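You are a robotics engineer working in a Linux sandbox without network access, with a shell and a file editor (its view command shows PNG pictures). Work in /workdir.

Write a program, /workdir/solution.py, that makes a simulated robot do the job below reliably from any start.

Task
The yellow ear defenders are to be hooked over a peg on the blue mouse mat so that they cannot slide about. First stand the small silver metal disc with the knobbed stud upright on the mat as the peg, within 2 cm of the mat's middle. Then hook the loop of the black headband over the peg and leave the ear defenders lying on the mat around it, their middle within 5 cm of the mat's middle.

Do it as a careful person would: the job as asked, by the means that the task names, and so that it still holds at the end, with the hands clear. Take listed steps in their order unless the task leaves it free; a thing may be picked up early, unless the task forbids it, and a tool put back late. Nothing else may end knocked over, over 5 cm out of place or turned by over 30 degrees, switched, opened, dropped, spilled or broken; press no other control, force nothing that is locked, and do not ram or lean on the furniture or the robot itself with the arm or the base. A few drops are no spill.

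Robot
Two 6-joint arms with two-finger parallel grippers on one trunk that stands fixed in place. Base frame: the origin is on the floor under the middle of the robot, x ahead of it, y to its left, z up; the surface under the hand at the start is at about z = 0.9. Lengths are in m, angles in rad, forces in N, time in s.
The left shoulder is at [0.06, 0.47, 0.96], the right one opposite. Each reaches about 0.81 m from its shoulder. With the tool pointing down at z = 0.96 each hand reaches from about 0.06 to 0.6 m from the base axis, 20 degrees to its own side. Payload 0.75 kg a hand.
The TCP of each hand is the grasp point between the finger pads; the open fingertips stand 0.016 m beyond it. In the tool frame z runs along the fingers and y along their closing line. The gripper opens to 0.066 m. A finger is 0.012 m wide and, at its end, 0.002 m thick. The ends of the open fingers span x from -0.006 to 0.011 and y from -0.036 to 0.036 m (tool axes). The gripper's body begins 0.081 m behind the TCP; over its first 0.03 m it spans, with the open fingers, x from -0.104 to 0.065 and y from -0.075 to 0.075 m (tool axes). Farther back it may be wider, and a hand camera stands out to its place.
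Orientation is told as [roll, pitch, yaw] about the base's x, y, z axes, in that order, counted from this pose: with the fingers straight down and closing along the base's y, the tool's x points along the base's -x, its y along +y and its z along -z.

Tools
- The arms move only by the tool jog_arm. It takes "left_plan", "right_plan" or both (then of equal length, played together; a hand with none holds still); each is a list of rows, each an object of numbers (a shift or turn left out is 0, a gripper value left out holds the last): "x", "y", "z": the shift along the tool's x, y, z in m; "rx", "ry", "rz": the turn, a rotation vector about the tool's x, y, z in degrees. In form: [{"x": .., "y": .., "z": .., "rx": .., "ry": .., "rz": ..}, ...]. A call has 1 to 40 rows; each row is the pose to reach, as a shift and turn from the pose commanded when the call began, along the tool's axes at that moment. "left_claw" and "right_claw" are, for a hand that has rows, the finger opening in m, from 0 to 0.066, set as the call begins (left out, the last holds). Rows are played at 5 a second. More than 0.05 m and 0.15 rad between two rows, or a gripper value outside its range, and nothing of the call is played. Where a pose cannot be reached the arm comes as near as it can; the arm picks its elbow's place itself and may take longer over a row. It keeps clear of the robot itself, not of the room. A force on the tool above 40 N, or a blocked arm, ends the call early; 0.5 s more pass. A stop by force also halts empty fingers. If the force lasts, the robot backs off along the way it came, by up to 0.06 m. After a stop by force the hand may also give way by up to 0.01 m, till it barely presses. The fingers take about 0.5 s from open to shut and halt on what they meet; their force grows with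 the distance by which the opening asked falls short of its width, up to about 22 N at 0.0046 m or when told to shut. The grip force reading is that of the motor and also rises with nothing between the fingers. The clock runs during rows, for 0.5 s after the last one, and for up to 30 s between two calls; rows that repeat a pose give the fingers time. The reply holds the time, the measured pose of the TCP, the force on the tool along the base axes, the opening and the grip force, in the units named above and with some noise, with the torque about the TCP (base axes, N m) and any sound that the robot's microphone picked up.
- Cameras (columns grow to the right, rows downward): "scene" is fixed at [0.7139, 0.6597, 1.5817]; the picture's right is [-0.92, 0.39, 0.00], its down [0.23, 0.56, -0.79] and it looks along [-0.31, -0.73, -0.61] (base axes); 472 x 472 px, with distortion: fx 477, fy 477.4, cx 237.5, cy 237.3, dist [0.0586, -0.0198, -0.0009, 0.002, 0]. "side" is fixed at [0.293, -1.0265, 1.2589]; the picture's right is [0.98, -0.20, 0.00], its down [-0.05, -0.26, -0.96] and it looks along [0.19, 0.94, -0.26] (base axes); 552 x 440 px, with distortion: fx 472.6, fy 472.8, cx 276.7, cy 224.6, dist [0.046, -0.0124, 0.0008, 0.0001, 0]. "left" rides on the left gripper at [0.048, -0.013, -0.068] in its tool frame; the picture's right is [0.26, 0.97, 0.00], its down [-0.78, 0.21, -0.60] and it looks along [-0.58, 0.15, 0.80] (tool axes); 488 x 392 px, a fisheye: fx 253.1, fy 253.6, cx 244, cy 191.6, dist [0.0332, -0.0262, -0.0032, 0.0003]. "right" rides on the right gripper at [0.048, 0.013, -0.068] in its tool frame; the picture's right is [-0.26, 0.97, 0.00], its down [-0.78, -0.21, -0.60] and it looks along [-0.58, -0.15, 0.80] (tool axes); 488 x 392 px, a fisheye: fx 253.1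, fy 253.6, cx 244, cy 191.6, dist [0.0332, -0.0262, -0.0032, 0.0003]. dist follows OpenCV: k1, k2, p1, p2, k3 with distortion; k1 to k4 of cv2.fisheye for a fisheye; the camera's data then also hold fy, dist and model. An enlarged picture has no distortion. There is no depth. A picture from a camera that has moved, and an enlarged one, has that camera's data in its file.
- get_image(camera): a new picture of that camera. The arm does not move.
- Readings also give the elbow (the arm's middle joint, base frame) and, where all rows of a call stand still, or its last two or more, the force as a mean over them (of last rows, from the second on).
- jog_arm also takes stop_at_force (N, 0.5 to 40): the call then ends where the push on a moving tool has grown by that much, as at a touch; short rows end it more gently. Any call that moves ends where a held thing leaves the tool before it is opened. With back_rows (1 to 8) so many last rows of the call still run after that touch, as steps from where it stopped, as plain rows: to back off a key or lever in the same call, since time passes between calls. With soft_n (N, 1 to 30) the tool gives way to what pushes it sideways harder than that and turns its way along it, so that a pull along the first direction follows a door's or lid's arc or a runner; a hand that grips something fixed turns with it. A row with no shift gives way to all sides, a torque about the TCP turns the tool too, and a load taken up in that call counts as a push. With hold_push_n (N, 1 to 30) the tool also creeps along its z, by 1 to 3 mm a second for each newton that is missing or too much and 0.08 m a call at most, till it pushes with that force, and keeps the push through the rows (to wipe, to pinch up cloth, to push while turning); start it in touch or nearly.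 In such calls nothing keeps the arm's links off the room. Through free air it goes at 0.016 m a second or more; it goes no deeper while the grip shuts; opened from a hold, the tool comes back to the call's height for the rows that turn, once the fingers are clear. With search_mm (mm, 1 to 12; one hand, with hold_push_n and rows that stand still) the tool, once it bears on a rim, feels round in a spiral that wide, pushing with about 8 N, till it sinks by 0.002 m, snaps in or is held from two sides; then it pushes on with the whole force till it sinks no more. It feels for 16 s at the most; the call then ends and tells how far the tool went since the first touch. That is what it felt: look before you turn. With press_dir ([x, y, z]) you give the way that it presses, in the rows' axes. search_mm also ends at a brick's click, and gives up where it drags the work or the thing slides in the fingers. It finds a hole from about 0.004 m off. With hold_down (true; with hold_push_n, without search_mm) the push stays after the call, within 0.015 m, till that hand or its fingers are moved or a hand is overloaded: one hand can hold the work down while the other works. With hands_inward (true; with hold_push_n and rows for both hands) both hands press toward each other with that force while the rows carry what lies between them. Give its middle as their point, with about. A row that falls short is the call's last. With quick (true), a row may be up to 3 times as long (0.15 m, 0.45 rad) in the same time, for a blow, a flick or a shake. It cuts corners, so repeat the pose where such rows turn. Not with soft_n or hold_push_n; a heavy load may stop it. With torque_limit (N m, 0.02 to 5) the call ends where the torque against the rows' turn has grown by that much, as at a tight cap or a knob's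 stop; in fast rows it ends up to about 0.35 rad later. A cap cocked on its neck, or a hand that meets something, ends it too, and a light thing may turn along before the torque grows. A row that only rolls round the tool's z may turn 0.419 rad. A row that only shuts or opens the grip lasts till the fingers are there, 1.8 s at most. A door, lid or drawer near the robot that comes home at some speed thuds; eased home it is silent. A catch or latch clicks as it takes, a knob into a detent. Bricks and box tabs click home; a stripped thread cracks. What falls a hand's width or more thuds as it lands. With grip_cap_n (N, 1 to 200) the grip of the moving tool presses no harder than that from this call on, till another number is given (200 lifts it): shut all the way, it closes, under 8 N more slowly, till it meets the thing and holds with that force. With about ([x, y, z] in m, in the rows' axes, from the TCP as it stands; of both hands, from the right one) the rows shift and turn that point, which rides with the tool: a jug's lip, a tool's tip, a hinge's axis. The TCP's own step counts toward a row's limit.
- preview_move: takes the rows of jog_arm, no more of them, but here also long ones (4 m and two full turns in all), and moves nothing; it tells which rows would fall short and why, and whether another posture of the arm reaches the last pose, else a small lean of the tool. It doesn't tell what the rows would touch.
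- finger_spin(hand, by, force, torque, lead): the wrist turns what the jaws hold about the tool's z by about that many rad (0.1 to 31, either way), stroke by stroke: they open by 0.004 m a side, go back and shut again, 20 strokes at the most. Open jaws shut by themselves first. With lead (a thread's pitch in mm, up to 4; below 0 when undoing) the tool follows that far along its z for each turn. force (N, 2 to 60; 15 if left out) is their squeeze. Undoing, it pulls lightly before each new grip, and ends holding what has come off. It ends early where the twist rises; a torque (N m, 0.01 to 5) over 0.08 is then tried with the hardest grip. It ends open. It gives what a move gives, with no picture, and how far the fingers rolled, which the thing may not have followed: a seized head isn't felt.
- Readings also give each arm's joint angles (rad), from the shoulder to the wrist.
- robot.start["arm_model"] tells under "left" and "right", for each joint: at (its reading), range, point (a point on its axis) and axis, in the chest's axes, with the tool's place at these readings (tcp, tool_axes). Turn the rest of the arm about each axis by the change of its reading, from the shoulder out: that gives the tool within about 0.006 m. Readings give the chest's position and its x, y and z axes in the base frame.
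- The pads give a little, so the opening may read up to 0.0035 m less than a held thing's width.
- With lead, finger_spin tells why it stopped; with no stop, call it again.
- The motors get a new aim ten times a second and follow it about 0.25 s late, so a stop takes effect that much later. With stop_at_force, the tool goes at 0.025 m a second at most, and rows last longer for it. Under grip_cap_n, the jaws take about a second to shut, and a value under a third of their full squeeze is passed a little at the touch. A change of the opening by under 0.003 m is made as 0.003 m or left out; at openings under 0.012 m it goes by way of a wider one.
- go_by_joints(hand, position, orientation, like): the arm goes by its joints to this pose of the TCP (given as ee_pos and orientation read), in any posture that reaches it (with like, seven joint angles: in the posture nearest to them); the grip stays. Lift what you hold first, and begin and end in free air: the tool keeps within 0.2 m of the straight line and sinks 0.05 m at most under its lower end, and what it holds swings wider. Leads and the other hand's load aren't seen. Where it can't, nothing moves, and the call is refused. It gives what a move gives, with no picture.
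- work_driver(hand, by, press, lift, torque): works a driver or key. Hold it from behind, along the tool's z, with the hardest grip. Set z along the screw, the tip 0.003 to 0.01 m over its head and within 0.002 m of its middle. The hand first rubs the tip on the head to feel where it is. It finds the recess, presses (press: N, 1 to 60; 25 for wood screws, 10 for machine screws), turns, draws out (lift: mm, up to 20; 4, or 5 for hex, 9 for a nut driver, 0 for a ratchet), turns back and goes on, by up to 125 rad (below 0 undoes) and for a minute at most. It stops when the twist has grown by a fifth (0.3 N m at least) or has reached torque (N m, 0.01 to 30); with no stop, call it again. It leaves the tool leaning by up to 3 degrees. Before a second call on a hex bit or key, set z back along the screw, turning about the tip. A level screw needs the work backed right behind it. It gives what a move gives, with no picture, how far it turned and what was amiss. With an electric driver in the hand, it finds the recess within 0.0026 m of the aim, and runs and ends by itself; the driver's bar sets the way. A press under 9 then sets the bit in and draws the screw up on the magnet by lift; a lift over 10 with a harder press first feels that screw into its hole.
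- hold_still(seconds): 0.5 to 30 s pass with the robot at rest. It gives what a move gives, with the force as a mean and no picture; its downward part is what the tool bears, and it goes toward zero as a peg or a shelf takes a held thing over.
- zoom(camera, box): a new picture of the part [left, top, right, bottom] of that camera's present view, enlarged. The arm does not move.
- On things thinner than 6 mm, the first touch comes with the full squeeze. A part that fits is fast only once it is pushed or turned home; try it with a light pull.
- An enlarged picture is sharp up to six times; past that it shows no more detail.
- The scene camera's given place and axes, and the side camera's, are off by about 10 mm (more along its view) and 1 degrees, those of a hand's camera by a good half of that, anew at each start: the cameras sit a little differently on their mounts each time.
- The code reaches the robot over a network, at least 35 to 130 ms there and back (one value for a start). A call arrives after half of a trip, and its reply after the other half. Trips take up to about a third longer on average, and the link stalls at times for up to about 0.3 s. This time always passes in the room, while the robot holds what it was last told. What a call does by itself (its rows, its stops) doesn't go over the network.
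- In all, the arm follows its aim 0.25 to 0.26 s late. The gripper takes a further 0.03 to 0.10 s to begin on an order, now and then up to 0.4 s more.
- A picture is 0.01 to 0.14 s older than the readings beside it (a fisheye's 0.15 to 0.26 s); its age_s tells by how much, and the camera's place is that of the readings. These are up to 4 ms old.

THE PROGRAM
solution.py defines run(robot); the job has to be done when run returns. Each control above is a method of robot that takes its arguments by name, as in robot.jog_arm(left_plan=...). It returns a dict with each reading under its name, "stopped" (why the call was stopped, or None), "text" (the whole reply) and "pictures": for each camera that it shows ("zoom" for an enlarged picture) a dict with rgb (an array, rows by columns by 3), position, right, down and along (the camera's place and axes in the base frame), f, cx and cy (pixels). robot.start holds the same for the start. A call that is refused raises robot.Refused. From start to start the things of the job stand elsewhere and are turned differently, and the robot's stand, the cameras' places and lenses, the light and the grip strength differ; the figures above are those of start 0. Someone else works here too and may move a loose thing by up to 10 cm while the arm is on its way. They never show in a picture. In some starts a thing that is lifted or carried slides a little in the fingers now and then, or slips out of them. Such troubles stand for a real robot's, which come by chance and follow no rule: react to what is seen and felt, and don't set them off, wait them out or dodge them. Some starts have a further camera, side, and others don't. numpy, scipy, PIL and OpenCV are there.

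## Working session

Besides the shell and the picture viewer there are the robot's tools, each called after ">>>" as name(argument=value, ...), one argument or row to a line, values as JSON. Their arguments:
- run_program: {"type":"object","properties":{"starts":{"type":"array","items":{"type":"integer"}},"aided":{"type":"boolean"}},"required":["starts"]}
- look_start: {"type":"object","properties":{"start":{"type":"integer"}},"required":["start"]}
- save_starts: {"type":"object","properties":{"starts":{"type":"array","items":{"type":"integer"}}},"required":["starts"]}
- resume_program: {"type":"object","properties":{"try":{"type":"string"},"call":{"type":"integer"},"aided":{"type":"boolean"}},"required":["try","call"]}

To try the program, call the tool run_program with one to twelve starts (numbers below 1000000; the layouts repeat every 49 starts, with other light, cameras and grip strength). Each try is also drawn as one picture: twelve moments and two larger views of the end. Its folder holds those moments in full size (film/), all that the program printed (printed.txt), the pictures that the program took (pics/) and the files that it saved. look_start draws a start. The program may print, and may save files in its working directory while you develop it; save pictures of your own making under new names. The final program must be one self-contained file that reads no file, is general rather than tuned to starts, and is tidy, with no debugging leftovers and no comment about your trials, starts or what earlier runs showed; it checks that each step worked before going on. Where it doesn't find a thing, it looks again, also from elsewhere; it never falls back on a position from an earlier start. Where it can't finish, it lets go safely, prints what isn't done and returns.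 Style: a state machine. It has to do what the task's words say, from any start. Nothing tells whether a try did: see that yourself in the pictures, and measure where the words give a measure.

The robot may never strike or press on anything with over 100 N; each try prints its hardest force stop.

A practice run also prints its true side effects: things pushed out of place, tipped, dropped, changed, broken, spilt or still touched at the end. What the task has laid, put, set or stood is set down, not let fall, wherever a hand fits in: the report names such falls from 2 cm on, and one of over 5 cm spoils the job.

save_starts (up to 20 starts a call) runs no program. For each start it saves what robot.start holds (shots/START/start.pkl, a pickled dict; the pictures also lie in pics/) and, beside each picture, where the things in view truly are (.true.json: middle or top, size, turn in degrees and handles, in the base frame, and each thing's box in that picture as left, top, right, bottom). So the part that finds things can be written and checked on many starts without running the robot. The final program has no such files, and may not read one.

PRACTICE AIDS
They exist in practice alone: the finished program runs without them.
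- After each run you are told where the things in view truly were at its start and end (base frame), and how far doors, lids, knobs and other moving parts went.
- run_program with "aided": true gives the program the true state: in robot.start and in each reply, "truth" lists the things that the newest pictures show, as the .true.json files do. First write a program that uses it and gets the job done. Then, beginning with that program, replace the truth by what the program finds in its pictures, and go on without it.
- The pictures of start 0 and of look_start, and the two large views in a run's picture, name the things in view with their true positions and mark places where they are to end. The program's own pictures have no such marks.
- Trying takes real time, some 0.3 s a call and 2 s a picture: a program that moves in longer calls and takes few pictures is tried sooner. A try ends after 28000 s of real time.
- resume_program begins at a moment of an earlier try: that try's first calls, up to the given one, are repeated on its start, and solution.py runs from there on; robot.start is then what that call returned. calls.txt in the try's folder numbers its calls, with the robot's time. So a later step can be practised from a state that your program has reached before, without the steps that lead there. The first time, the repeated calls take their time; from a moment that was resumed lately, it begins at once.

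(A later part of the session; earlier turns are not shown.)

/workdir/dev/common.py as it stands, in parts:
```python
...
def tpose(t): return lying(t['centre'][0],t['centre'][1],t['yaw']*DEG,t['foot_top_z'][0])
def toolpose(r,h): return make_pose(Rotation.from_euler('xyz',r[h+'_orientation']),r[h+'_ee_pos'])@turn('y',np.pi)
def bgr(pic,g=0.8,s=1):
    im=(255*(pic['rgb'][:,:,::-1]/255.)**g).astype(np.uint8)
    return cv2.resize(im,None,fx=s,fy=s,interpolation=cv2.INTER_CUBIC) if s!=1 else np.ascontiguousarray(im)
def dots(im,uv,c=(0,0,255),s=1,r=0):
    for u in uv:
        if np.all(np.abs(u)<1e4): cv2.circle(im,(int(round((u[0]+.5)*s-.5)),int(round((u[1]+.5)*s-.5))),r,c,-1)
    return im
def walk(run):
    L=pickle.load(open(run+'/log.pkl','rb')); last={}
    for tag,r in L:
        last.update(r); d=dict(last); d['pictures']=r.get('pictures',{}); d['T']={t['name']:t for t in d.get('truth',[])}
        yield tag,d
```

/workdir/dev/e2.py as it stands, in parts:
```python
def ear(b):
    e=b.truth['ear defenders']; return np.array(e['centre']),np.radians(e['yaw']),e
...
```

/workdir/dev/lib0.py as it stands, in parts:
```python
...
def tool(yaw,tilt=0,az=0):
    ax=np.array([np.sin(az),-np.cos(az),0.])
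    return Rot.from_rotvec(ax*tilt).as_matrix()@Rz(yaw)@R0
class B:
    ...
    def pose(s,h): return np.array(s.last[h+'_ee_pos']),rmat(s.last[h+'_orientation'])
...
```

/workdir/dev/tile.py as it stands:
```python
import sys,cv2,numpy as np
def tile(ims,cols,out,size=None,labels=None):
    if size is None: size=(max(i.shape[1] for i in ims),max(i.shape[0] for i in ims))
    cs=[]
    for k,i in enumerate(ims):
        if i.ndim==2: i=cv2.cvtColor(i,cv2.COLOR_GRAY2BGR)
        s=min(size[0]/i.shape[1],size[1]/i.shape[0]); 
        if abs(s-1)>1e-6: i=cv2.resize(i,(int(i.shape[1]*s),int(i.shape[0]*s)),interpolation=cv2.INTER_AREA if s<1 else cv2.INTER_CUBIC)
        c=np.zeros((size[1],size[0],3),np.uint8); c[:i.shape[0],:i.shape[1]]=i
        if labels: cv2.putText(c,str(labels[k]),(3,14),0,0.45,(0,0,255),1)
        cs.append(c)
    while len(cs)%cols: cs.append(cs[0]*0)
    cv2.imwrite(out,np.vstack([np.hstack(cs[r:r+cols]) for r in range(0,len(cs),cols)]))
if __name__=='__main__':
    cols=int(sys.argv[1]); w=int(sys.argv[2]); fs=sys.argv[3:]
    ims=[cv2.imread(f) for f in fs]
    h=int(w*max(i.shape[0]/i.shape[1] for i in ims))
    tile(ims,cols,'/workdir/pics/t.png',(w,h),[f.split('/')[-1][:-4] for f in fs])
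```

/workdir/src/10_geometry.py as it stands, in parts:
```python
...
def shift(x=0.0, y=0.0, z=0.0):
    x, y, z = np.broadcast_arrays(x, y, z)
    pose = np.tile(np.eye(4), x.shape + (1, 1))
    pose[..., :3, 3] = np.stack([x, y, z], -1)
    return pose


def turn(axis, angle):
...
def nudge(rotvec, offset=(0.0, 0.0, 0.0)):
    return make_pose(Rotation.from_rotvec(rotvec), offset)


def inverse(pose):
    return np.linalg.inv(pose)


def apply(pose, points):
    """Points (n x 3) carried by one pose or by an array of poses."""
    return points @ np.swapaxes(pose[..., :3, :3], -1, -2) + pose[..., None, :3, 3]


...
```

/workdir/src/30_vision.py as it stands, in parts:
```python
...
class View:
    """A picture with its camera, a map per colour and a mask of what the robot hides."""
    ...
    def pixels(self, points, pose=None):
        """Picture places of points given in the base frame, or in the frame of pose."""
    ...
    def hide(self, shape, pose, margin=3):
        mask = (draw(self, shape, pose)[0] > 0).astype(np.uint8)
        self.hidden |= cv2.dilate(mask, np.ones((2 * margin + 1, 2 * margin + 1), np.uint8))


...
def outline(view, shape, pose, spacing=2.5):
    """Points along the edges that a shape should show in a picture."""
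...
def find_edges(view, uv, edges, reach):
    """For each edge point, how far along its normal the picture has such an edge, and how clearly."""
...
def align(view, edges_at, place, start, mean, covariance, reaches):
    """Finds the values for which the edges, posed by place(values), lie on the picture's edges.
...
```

>>> run_program(
  starts=[6,9,20,23,27],
  aided=true,
)

```text
start 6: the program ran to its end; ended at 22 s after 18 calls; force stops 0; side effects: none; picture: runs/006_start6/film.png
truly, at the start (base frame, m): pull-off dolly middle [0.301, 0.08, 0.922], turned 43.0 degrees; mouse mat middle [0.415, -0.294, 0.902], turned 7.0 degrees; ear defenders middle [0.497, 0.167, 0.941], turned 126.0 degrees; gravel cup middle [0.419, 0.37, 0.955], turned 0.0 degrees; analyser bench front third drawer middle [0.419, -0.19, 0.768], slid to 0.0 (shut 0.0, open 0.38)
truly, at the end (base frame, m): pull-off dolly middle [0.301, 0.08, 0.922], turned 43.0 degrees; mouse mat middle [0.415, -0.294, 0.902], turned 7.0 degrees; ear defenders middle [0.497, 0.167, 0.941], turned 126.0 degrees; gravel cup middle [0.419, 0.37, 0.955], turned 0.0 degrees; analyser bench front third drawer middle [0.419, -0.19, 0.768], slid to 0.0 (shut 0.0, open 0.38)
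truly, parts that move: analyser bench front third drawer slides from 0 (shut) to 380 (open) mm: 0 at the start, 0 to 0 on the way, 0 at the end; analyser bench front second drawer slides from 0 (shut) to 380 (open) mm: 0 at the start, 0 to 0 on the way, 0 at the end

start 9: the program ran to its end; ended at 23 s after 18 calls; force stops 0; side effects: none; picture: runs/006_start9/film.png
truly, at the start (base frame, m): pull-off dolly middle [0.286, -0.126, 0.922], turned 103.0 degrees; mouse mat middle [0.513, -0.233, 0.902], turned -4.0 degrees; ear defenders middle [0.457, 0.197, 0.941], turned -25.0 degrees; gravel cup middle [0.414, 0.37, 0.955], turned 0.0 degrees; analyser bench front third drawer middle [0.419, -0.19, 0.768], slid to 0.0 (shut 0.0, open 0.38)
truly, at the end (base frame, m): pull-off dolly middle [0.286, -0.126, 0.922], turned 103.0 degrees; mouse mat middle [0.513, -0.233, 0.902], turned -4.0 degrees; ear defenders middle [0.43, 0.105, 0.941], turned -22.0 degrees; analyser bench front third drawer middle [0.419, -0.19, 0.768], slid to 0.0 (shut 0.0, open 0.38)
truly, parts that move: analyser bench front third drawer slides from 0 (shut) to 380 (open) mm: 0 at the start, 0 to 0 on the way, 0 at the end; analyser bench front second drawer slides from 0 (shut) to 380 (open) mm: 0 at the start, 0 to 0 on the way, 0 at the end

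start 20: the program ran to its end; ended at 23 s after 18 calls; force stops 0; side effects: none; picture: runs/006_start20/film.png
truly, at the start (base frame, m): pull-off dolly middle [0.428, 0.007, 0.922], turned 25.0 degrees; mouse mat middle [0.428, -0.214, 0.902], turned 156.0 degrees; ear defenders middle [0.369, 0.244, 0.941], turned 10.0 degrees; analyser bench front third drawer middle [0.419, -0.24, 0.768], slid to 0.0 (shut 0.0, open 0.38); gravel cup middle [0.45, 0.447, 0.955], turned 0.0 degrees
truly, at the end (base frame, m): pull-off dolly middle [0.428, 0.007, 0.922], turned 25.0 degrees; mouse mat middle [0.428, -0.214, 0.902], turned 156.0 degrees; ear defenders middle [0.369, 0.244, 0.941], turned 10.0 degrees; analyser bench front third drawer middle [0.419, -0.24, 0.768], slid to 0.0 (shut 0.0, open 0.38); gravel cup middle [0.45, 0.447, 0.955], turned 0.0 degrees
truly, parts that move: analyser bench front third drawer slides from 0 (shut) to 380 (open) mm: 0 at the start, 0 to 0 on the way, 0 at the end; analyser bench front second drawer slides from 0 (shut) to 380 (open) mm: 0 at the start, 0 to 0 on the way, 0 at the end

start 23: the program ran to its end; ended at 22 s after 18 calls; force stops 0; side effects: none; picture: runs/006_start23/film.png
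truly, at the start (base frame, m): pull-off dolly middle [0.32, 0.138, 0.922], turned 47.0 degrees; mouse mat middle [0.523, -0.203, 0.902], turned -17.0 degrees; ear defenders middle [0.447, 0.186, 0.941], turned -178.0 degrees; analyser bench front third drawer middle [0.419, -0.19, 0.768], slid to 0.0 (shut 0.0, open 0.38); gravel cup middle [0.45, 0.421, 0.955], turned 0.0 degrees
truly, at the end (base frame, m): pull-off dolly middle [0.32, 0.138, 0.922], turned 47.0 degrees; mouse mat middle [0.523, -0.203, 0.902], turned -17.0 degrees; ear defenders middle [0.447, 0.186, 0.941], turned -178.0 degrees; gravel cup middle [0.45, 0.421, 0.955], turned 0.0 degrees; analyser bench front third drawer middle [0.419, -0.19, 0.768], slid to 0.0 (shut 0.0, open 0.38); analyser bench front second drawer middle [0.419, 0.49, 0.768], slid to 0.0 (shut 0.0, open 0.38)
truly, parts that move: analyser bench front third drawer slides from 0 (shut) to 380 (open) mm: 0 at the start, 0 to 0 on the way, 0 at the end; analyser bench front second drawer slides from 0 (shut) to 380 (open) mm: 0 at the start, 0 to 0 on the way, 0 at the end

start 27: the program ran to its end; ended at 24 s after 18 calls; force stops 0; side effects: none; picture: runs/006_start27/film.png
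truly, at the start (base frame, m): pull-off dolly middle [0.352, -0.015, 0.922], turned 64.0 degrees; mouse mat middle [0.574, -0.176, 0.902], turned 98.0 degrees; ear defenders middle [0.49, 0.208, 0.941], turned -131.0 degrees; analyser bench front third drawer middle [0.469, -0.19, 0.768], slid to 0.0 (shut 0.0, open 0.38)
truly, at the end (base frame, m): pull-off dolly middle [0.352, -0.015, 0.922], turned 64.0 degrees; mouse mat middle [0.574, -0.176, 0.902], turned 98.0 degrees; ear defenders middle [0.493, 0.209, 0.941], turned -133.0 degrees; analyser bench front third drawer middle [0.469, -0.19, 0.768], slid to 0.0 (shut 0.0, open 0.38)
truly, parts that move: analyser bench front third drawer slides from 0 (shut) to 380 (open) mm: 0 at the start, 0 to 0 on the way, 0 at the end; analyser bench front second drawer slides from 0 (shut) to 380 (open) mm: 0 at the start, 0 to 0 on the way, 0 at the end
```

```bash
cd /workdir && cat > dev/earfit.py <<'E'
from common import *
from scipy.optimize import least_squares
from scipy.spatial import cKDTree
names='pitch z0 yc a b toe x0 s0 x05 s05 x1 s1 s15 x2 s2 x3 s3 x4 s4 yb Rx Ry t hh end n1 bulge zb egg'.split()
p0=dict(pitch=0.17,z0=0.033,yc=-0.045,a=0.05,b=0.041,toe=0.0,x0=0.008,s0=0.85,x05=0.012,s05=0.96,x1=0.024,s1=0.97,s15=1.0,x2=0.036,s2=0.96,x3=0.052,s3=0.8,x4=0.06,s4=0.55,yb=0.037,Rx=0.056,Ry=0.056,t=0.01,hh=0.017,end=1.95,n1=2.1,bulge=0.002,zb=0.,egg=0.)
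sig=np.array([0.05,.005,.005,.005,.005,.05,.005,.1,.003,.1,.005,.1,.01,.003,.1,.003,.1,.005,.1,.005,.005,.005,.003,.005,.2,.3,.002,.003,.05])
def model(v):
    p=dict(zip(names,v)); T=shift(0,0,p['z0'])@turn('x',-p['pitch']); out=[]
    t=np.linspace(0,2*np.pi,28,endpoint=False); e=2/p['n1']
    cy=np.sign(np.cos(t))*np.abs(np.cos(t))**e*p['a']; cz=np.sign(np.sin(t))*np.abs(np.sin(t))**e*p['b']*(1+p['egg']*np.cos(t))
    for side in(-1,1):
        C=T@shift(side*0.024,p['yc'],0)@turn('z',side*p['toe'])@shift(-side*0.024,0,0)
        ring=lambda x,s:np.c_[np.full(28,side*x),cy*s,cz*s]
        for col,rs,ax in((BLACK,[('x0','s0'),('x05','s05'),('x1','s1')],-0.008),(YELLOW,[('x1','s15'),('x2','s2'),('x3','s3'),('x4','s4')],0.008)):
            out.append(Piece(apply(C,np.vstack([ring(p[x],p[s]) for x,s in rs])),col,str(col)+(str(side) if col==YELLOW else ''),apply(C,np.array([[side*(p['x1']+ax),0,0]]))[0],False))
    A=np.linspace(-p['end'],p['end'],17)
    def sec(a,k=1):
        return np.array([[(p['Rx']+dr)*np.sin(a),p['yb']+(p['Ry']+dr)*np.cos(a),p['zb']+z*k] for dr,z in[(0,-p['hh']*.5),(0,p['hh']*.5),(-p['bulge'],p['hh']),(-p['t']+p['bulge'],p['hh']),(-p['t'],p['hh']*.5),(-p['t'],-p['hh']*.5),(-p['t']+p['bulge'],-p['hh']),(-p['bulge'],-p['hh'])]])
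    for k in range(16):
        P=apply(T,np.vstack([sec(A[k],0.45 if k==0 else 1),sec(A[k+1],0.45 if k==15 else 1)])); out.append(Piece(P,BLACK,str(BLACK),P.mean(0),False))
    return out
def finger(w):
    out=[]
    for s in(-1,1):
        for P in([[.0073,0,.018],[-.0023,0,.018],[.0073,.002,.018],[-.0023,.002,.018],[.019,0,-.03],[.018,.026,-.033],[-.022,0,-.035],[-.01,.03,-.035]],[[x,y,z] for x in(-.035,.028) for y in(0,.036) for z in(-.035,-.066)]):
            P=np.array(P); P[:,1]=s*(P[:,1]+w/2); out.append(Piece(P,BLACK,'f',P.mean(0),False))
    return out
if __name__=='__main__':
  G,M=pickle.load(open('dev/fing.pkl','rb'))
  data=[]
  for run in sorted(glob.glob('runs/006*'))+['runs/004_start4']:
    st=int(run.split('start')[1]); nz=0; k=0
    for tag,r in walk(run):
        if tag=='start': start=r
        if not r['pictures'] or tag=='start': continue
        cam=list(r['pictures'])[0]; pic=r['pictures'][cam]; k+=1
        if run[5:8]=='004' and k>9: break
        if cam=='zoom':
            nz+=1
            if run[5:8]=='006' and nz%2==0: continue
            v=View(pic); piv=v.pose[:3,3]; sd=np.r_[[0.02]*3,[0.015]*3]
        elif tag!='peg':
            v=View(pic); tool=toolpose(r,cam); m=M[(st,cam)]; c=shift(*(inverse(tool)@v.pose)[:3,3]); v.pose=tool@inverse(c@nudge(m[:3],m[3:])@inverse(c))@inverse(tool)@v.pose
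            v.hide(finger(r[cam+'_grip_width']),tool); piv=tool[:3,3]; sd=np.r_[[0.06]*3,[0.005]*3]
        else: continue
        data.append(dict(v=v,pic=pic,T=tpose(r['T']['ear defenders']),piv=piv,sd=sd,name=f'{st}{cam[0]}{k}'))
  def place(d,x): return shift(*d['piv'])@nudge(x[:3],x[3:])@shift(*-d['piv'])@d['T']
  th=np.array([p0[n] for n in names]); sh=model(th)
  for d in data:
    best=None; rng=np.random.default_rng(0)
    for k in range(12):
        f=align(d['v'],lambda P:outline(d['v'],sh,P,4),lambda x:place(d,x),rng.normal(size=6)*d['sd']*(k>0)*0.7,np.zeros(6),np.diag(d['sd']**2),(25,20,14,10,6,4))
        if best is None or f.score*min(f.count,250)>best.score*min(best.count,250): best=f
    d['x']=best.values; d['s']=best.score
  print([(d['name'],round(d['s'],2)) for d in data])
  data=[d for d in data if d['s']>0.3]
  for reach in (6,5,4,4,3,3,3,3):
    sh=model(th); allp=np.vstack([p.points for p in sh]); tree=cKDTree(allp); dP=np.stack([(np.vstack([p.points for p in model(th+e*1e-5)])-allp)/1e-5 for e in np.eye(len(th))],-1)
    H=np.diag(1/sig**2); g=H@(np.array([p0[n] for n in names])-th)
    for d in data:
        v=d['v']; f=align(v,lambda P:outline(v,sh,P),lambda x:place(d,x),d['x'],np.zeros(6),np.diag(d['sd']**2),(reach,reach)); d['x']=f.values; d['s']=f.score
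        P=place(d,d['x']); e=outline(v,sh,P); uv=v.pixels(e.points,P); o,c=find_edges(v,uv,e,reach*1.5); w=c/(1+(o/(0.4*reach))**2)**2/4
        idx=tree.query(e.points)[1]; J3=np.stack([((v.pixels(e.points+s*1e-5,P)-uv)*e.normals).sum(1)/1e-5 for s in np.eye(3)],1)
        Js=np.einsum('ij,ijk->ik',J3,dP[idx]); Jx=np.stack([((v.pixels(e.points,place(d,d['x']+s*1e-5))-uv)*e.normals).sum(1)/1e-5 for s in np.eye(6)],1)
        Hx=Jx.T@(w[:,None]*Jx)+np.diag(1/d['sd']**2); B=Js.T@(w[:,None]*Jx); gx=Jx.T@(w*o)-d['x']/d['sd']**2
        H+=Js.T@(w[:,None]*Js)-B@np.linalg.solve(Hx,B.T); g+=Js.T@(w*o)-B@np.linalg.solve(Hx,gx)
    def ext(t):
        s=model(t); P=np.vstack([p.points for p in s]); return np.r_[P[:,1].min(),P[:,1].max(),P[:,2].max(),np.vstack([p.points for p in s[:4]])[:,2].min(),np.vstack([p.points for p in s[4:]])[:,2].min()]
    E0=ext(th); Je=np.stack([(ext(th+e*1e-5)-E0)/1e-5 for e in np.eye(len(th))],1); H+=Je.T@Je/0.0001**2; g+=Je.T@(np.array([-0.0955,0.0955,0.082,0,0])-E0)/0.0001**2
    th=th+np.linalg.solve(H,g); print(np.mean([d['s'] for d in data]),E0*1000)
  print({n:round(float(t),4) for n,t in zip(names,th)}); pickle.dump(th,open('dev/ear.pkl','wb'))
  print([(d['name'],round(d['s'],2)) for d in data]); sh=model(th); ims=[]
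  for d in data[:60:3][:12]:
    v=d['v']; P=place(d,d['x']); im=bgr(d['pic'],0.7); im[v.hidden>0]=im[v.hidden>0]//2+np.uint8([0,60,0]); ims.append(dots(im,v.pixels(outline(v,sh,P,4).points,P),r=1))
  tile(ims,4,'pics/t.png',(488,400))
E
time python3 dev/earfit.py
```

```text
[('20z1', 0.45), ('20z3', 0.46), ('20l5', 0.47), ('20l6', 0.49), ('20l7', 0.65), ('20l8', 0.49), ('20l9', 0.57), ('23z1', 0.39), ('23z3', 0.48), ('23l5', 0.55), ('23l6', 0.43), ('23l7', 0.67), ('23l8', 0.47), ('23l9', 0.73), ('27z1', 0.63), ('27z3', 0.51), ('27l5', 0.48), ('27l6', 0.52), ('27l7', 0.68), ('27l8', 0.57), ('27l9', 0.71), ('6z1', 0.54), ('6z3', 0.59), ('6l5', 0.56), ('6l6', 0.62), ('6l7', 0.46), ('6l8', 0.53), ('6l9', 0.67), ('9z1', 0.46), ('9z3', 0.63), ('9l5', 0.58), ('9l6', 0.37), ('9l7', 0.65), ('9l8', 0.5), ('9l9', 0.68), ('4z1', 0.48), ('4z2', 0.54), ('4l3', 0.48), ('4l4', 0.45), ('4l5', 0.45), ('4l6', 0.53), ('4l7', 0.55), ('4l8', 0.6), ('4l9', 0.54)]
0.5377316159752805 [-94.11  93.1   82.08  -0.85   0.85]
0.7246688925152852 [-95.33  95.3   82.24  -0.32   0.04]
0.8617351418216674 [-95.4   95.37  82.09  -0.16   0.02]
0.9032866212097513 [-95.43  95.41  82.01  -0.07   0.01]
0.9131745022678405 [-95.44  95.42  81.98  -0.03   0.01]
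0.9154233345075663 [-95.5   95.42  81.99  -0.04   0.01]
0.9168495793652333 [-95.45  95.42  81.98  -0.04   0.02]
0.9180574139825975 [-95.45  95.42  81.97  -0.04   0.03]
{'pitch': 0.1777, 'z0': 0.0327, 'yc': -0.0466, 'a': 0.0499, 'b': 0.0406, 'toe': 0.0015, 'x0': 0.0127, 's0': 0.8165, 'x05': 0.0176, 's05': 1.0017, 'x1': 0.0277, 's1': 0.9962, 's15': 0.9991, 'x2': 0.0364, 's2': 0.984, 'x3': 0.0517, 's3': 0.8627, 'x4': 0.0612, 's4': 0.4668, 'yb': 0.0366, 'Rx': 0.0572, 'Ry': 0.0589, 't': 0.0069, 'hh': 0.0164, 'end': 1.9576, 'n1': 1.9937, 'bulge': 0.0016, 'zb': 0.0001, 'egg': -0.0043}
[('20z1', 0.97), ('20z3', 0.98), ('20l5', 0.93), ('20l6', 0.88), ('20l7', 0.95), ('20l8', 0.98), ('20l9', 0.89), ('23z1', 0.93), ('23z3', 0.81), ('23l5', 0.92), ('23l6', 0.96), ('23l7', 0.95), ('23l8', 0.93), ('23l9', 0.91), ('27z1', 0.95), ('27z3', 0.92), ('27l5', 0.95), ('27l6', 0.94), ('27l7', 0.97), ('27l8', 0.89), ('27l9', 0.92), ('6z1', 0.98), ('6z3', 0.83), ('6l5', 0.87), ('6l6', 0.93), ('6l7', 0.92), ('6l8', 0.91), ('6l9', 0.86), ('9z1', 0.91), ('9z3', 0.96), ('9l5', 0.91), ('9l6', 0.78), ('9l7', 0.93), ('9l8', 0.98), ('9l9', 0.92), ('4z1', 0.85), ('4z2', 0.83), ('4l3', 0.93), ('4l4', 0.87), ('4l5', 0.89), ('4l6', 0.95), ('4l7', 0.93), ('4l8', 0.97), ('4l9', 0.97)]
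real	0m37.268s
user	0m37.035s
sys	0m0.308s
```

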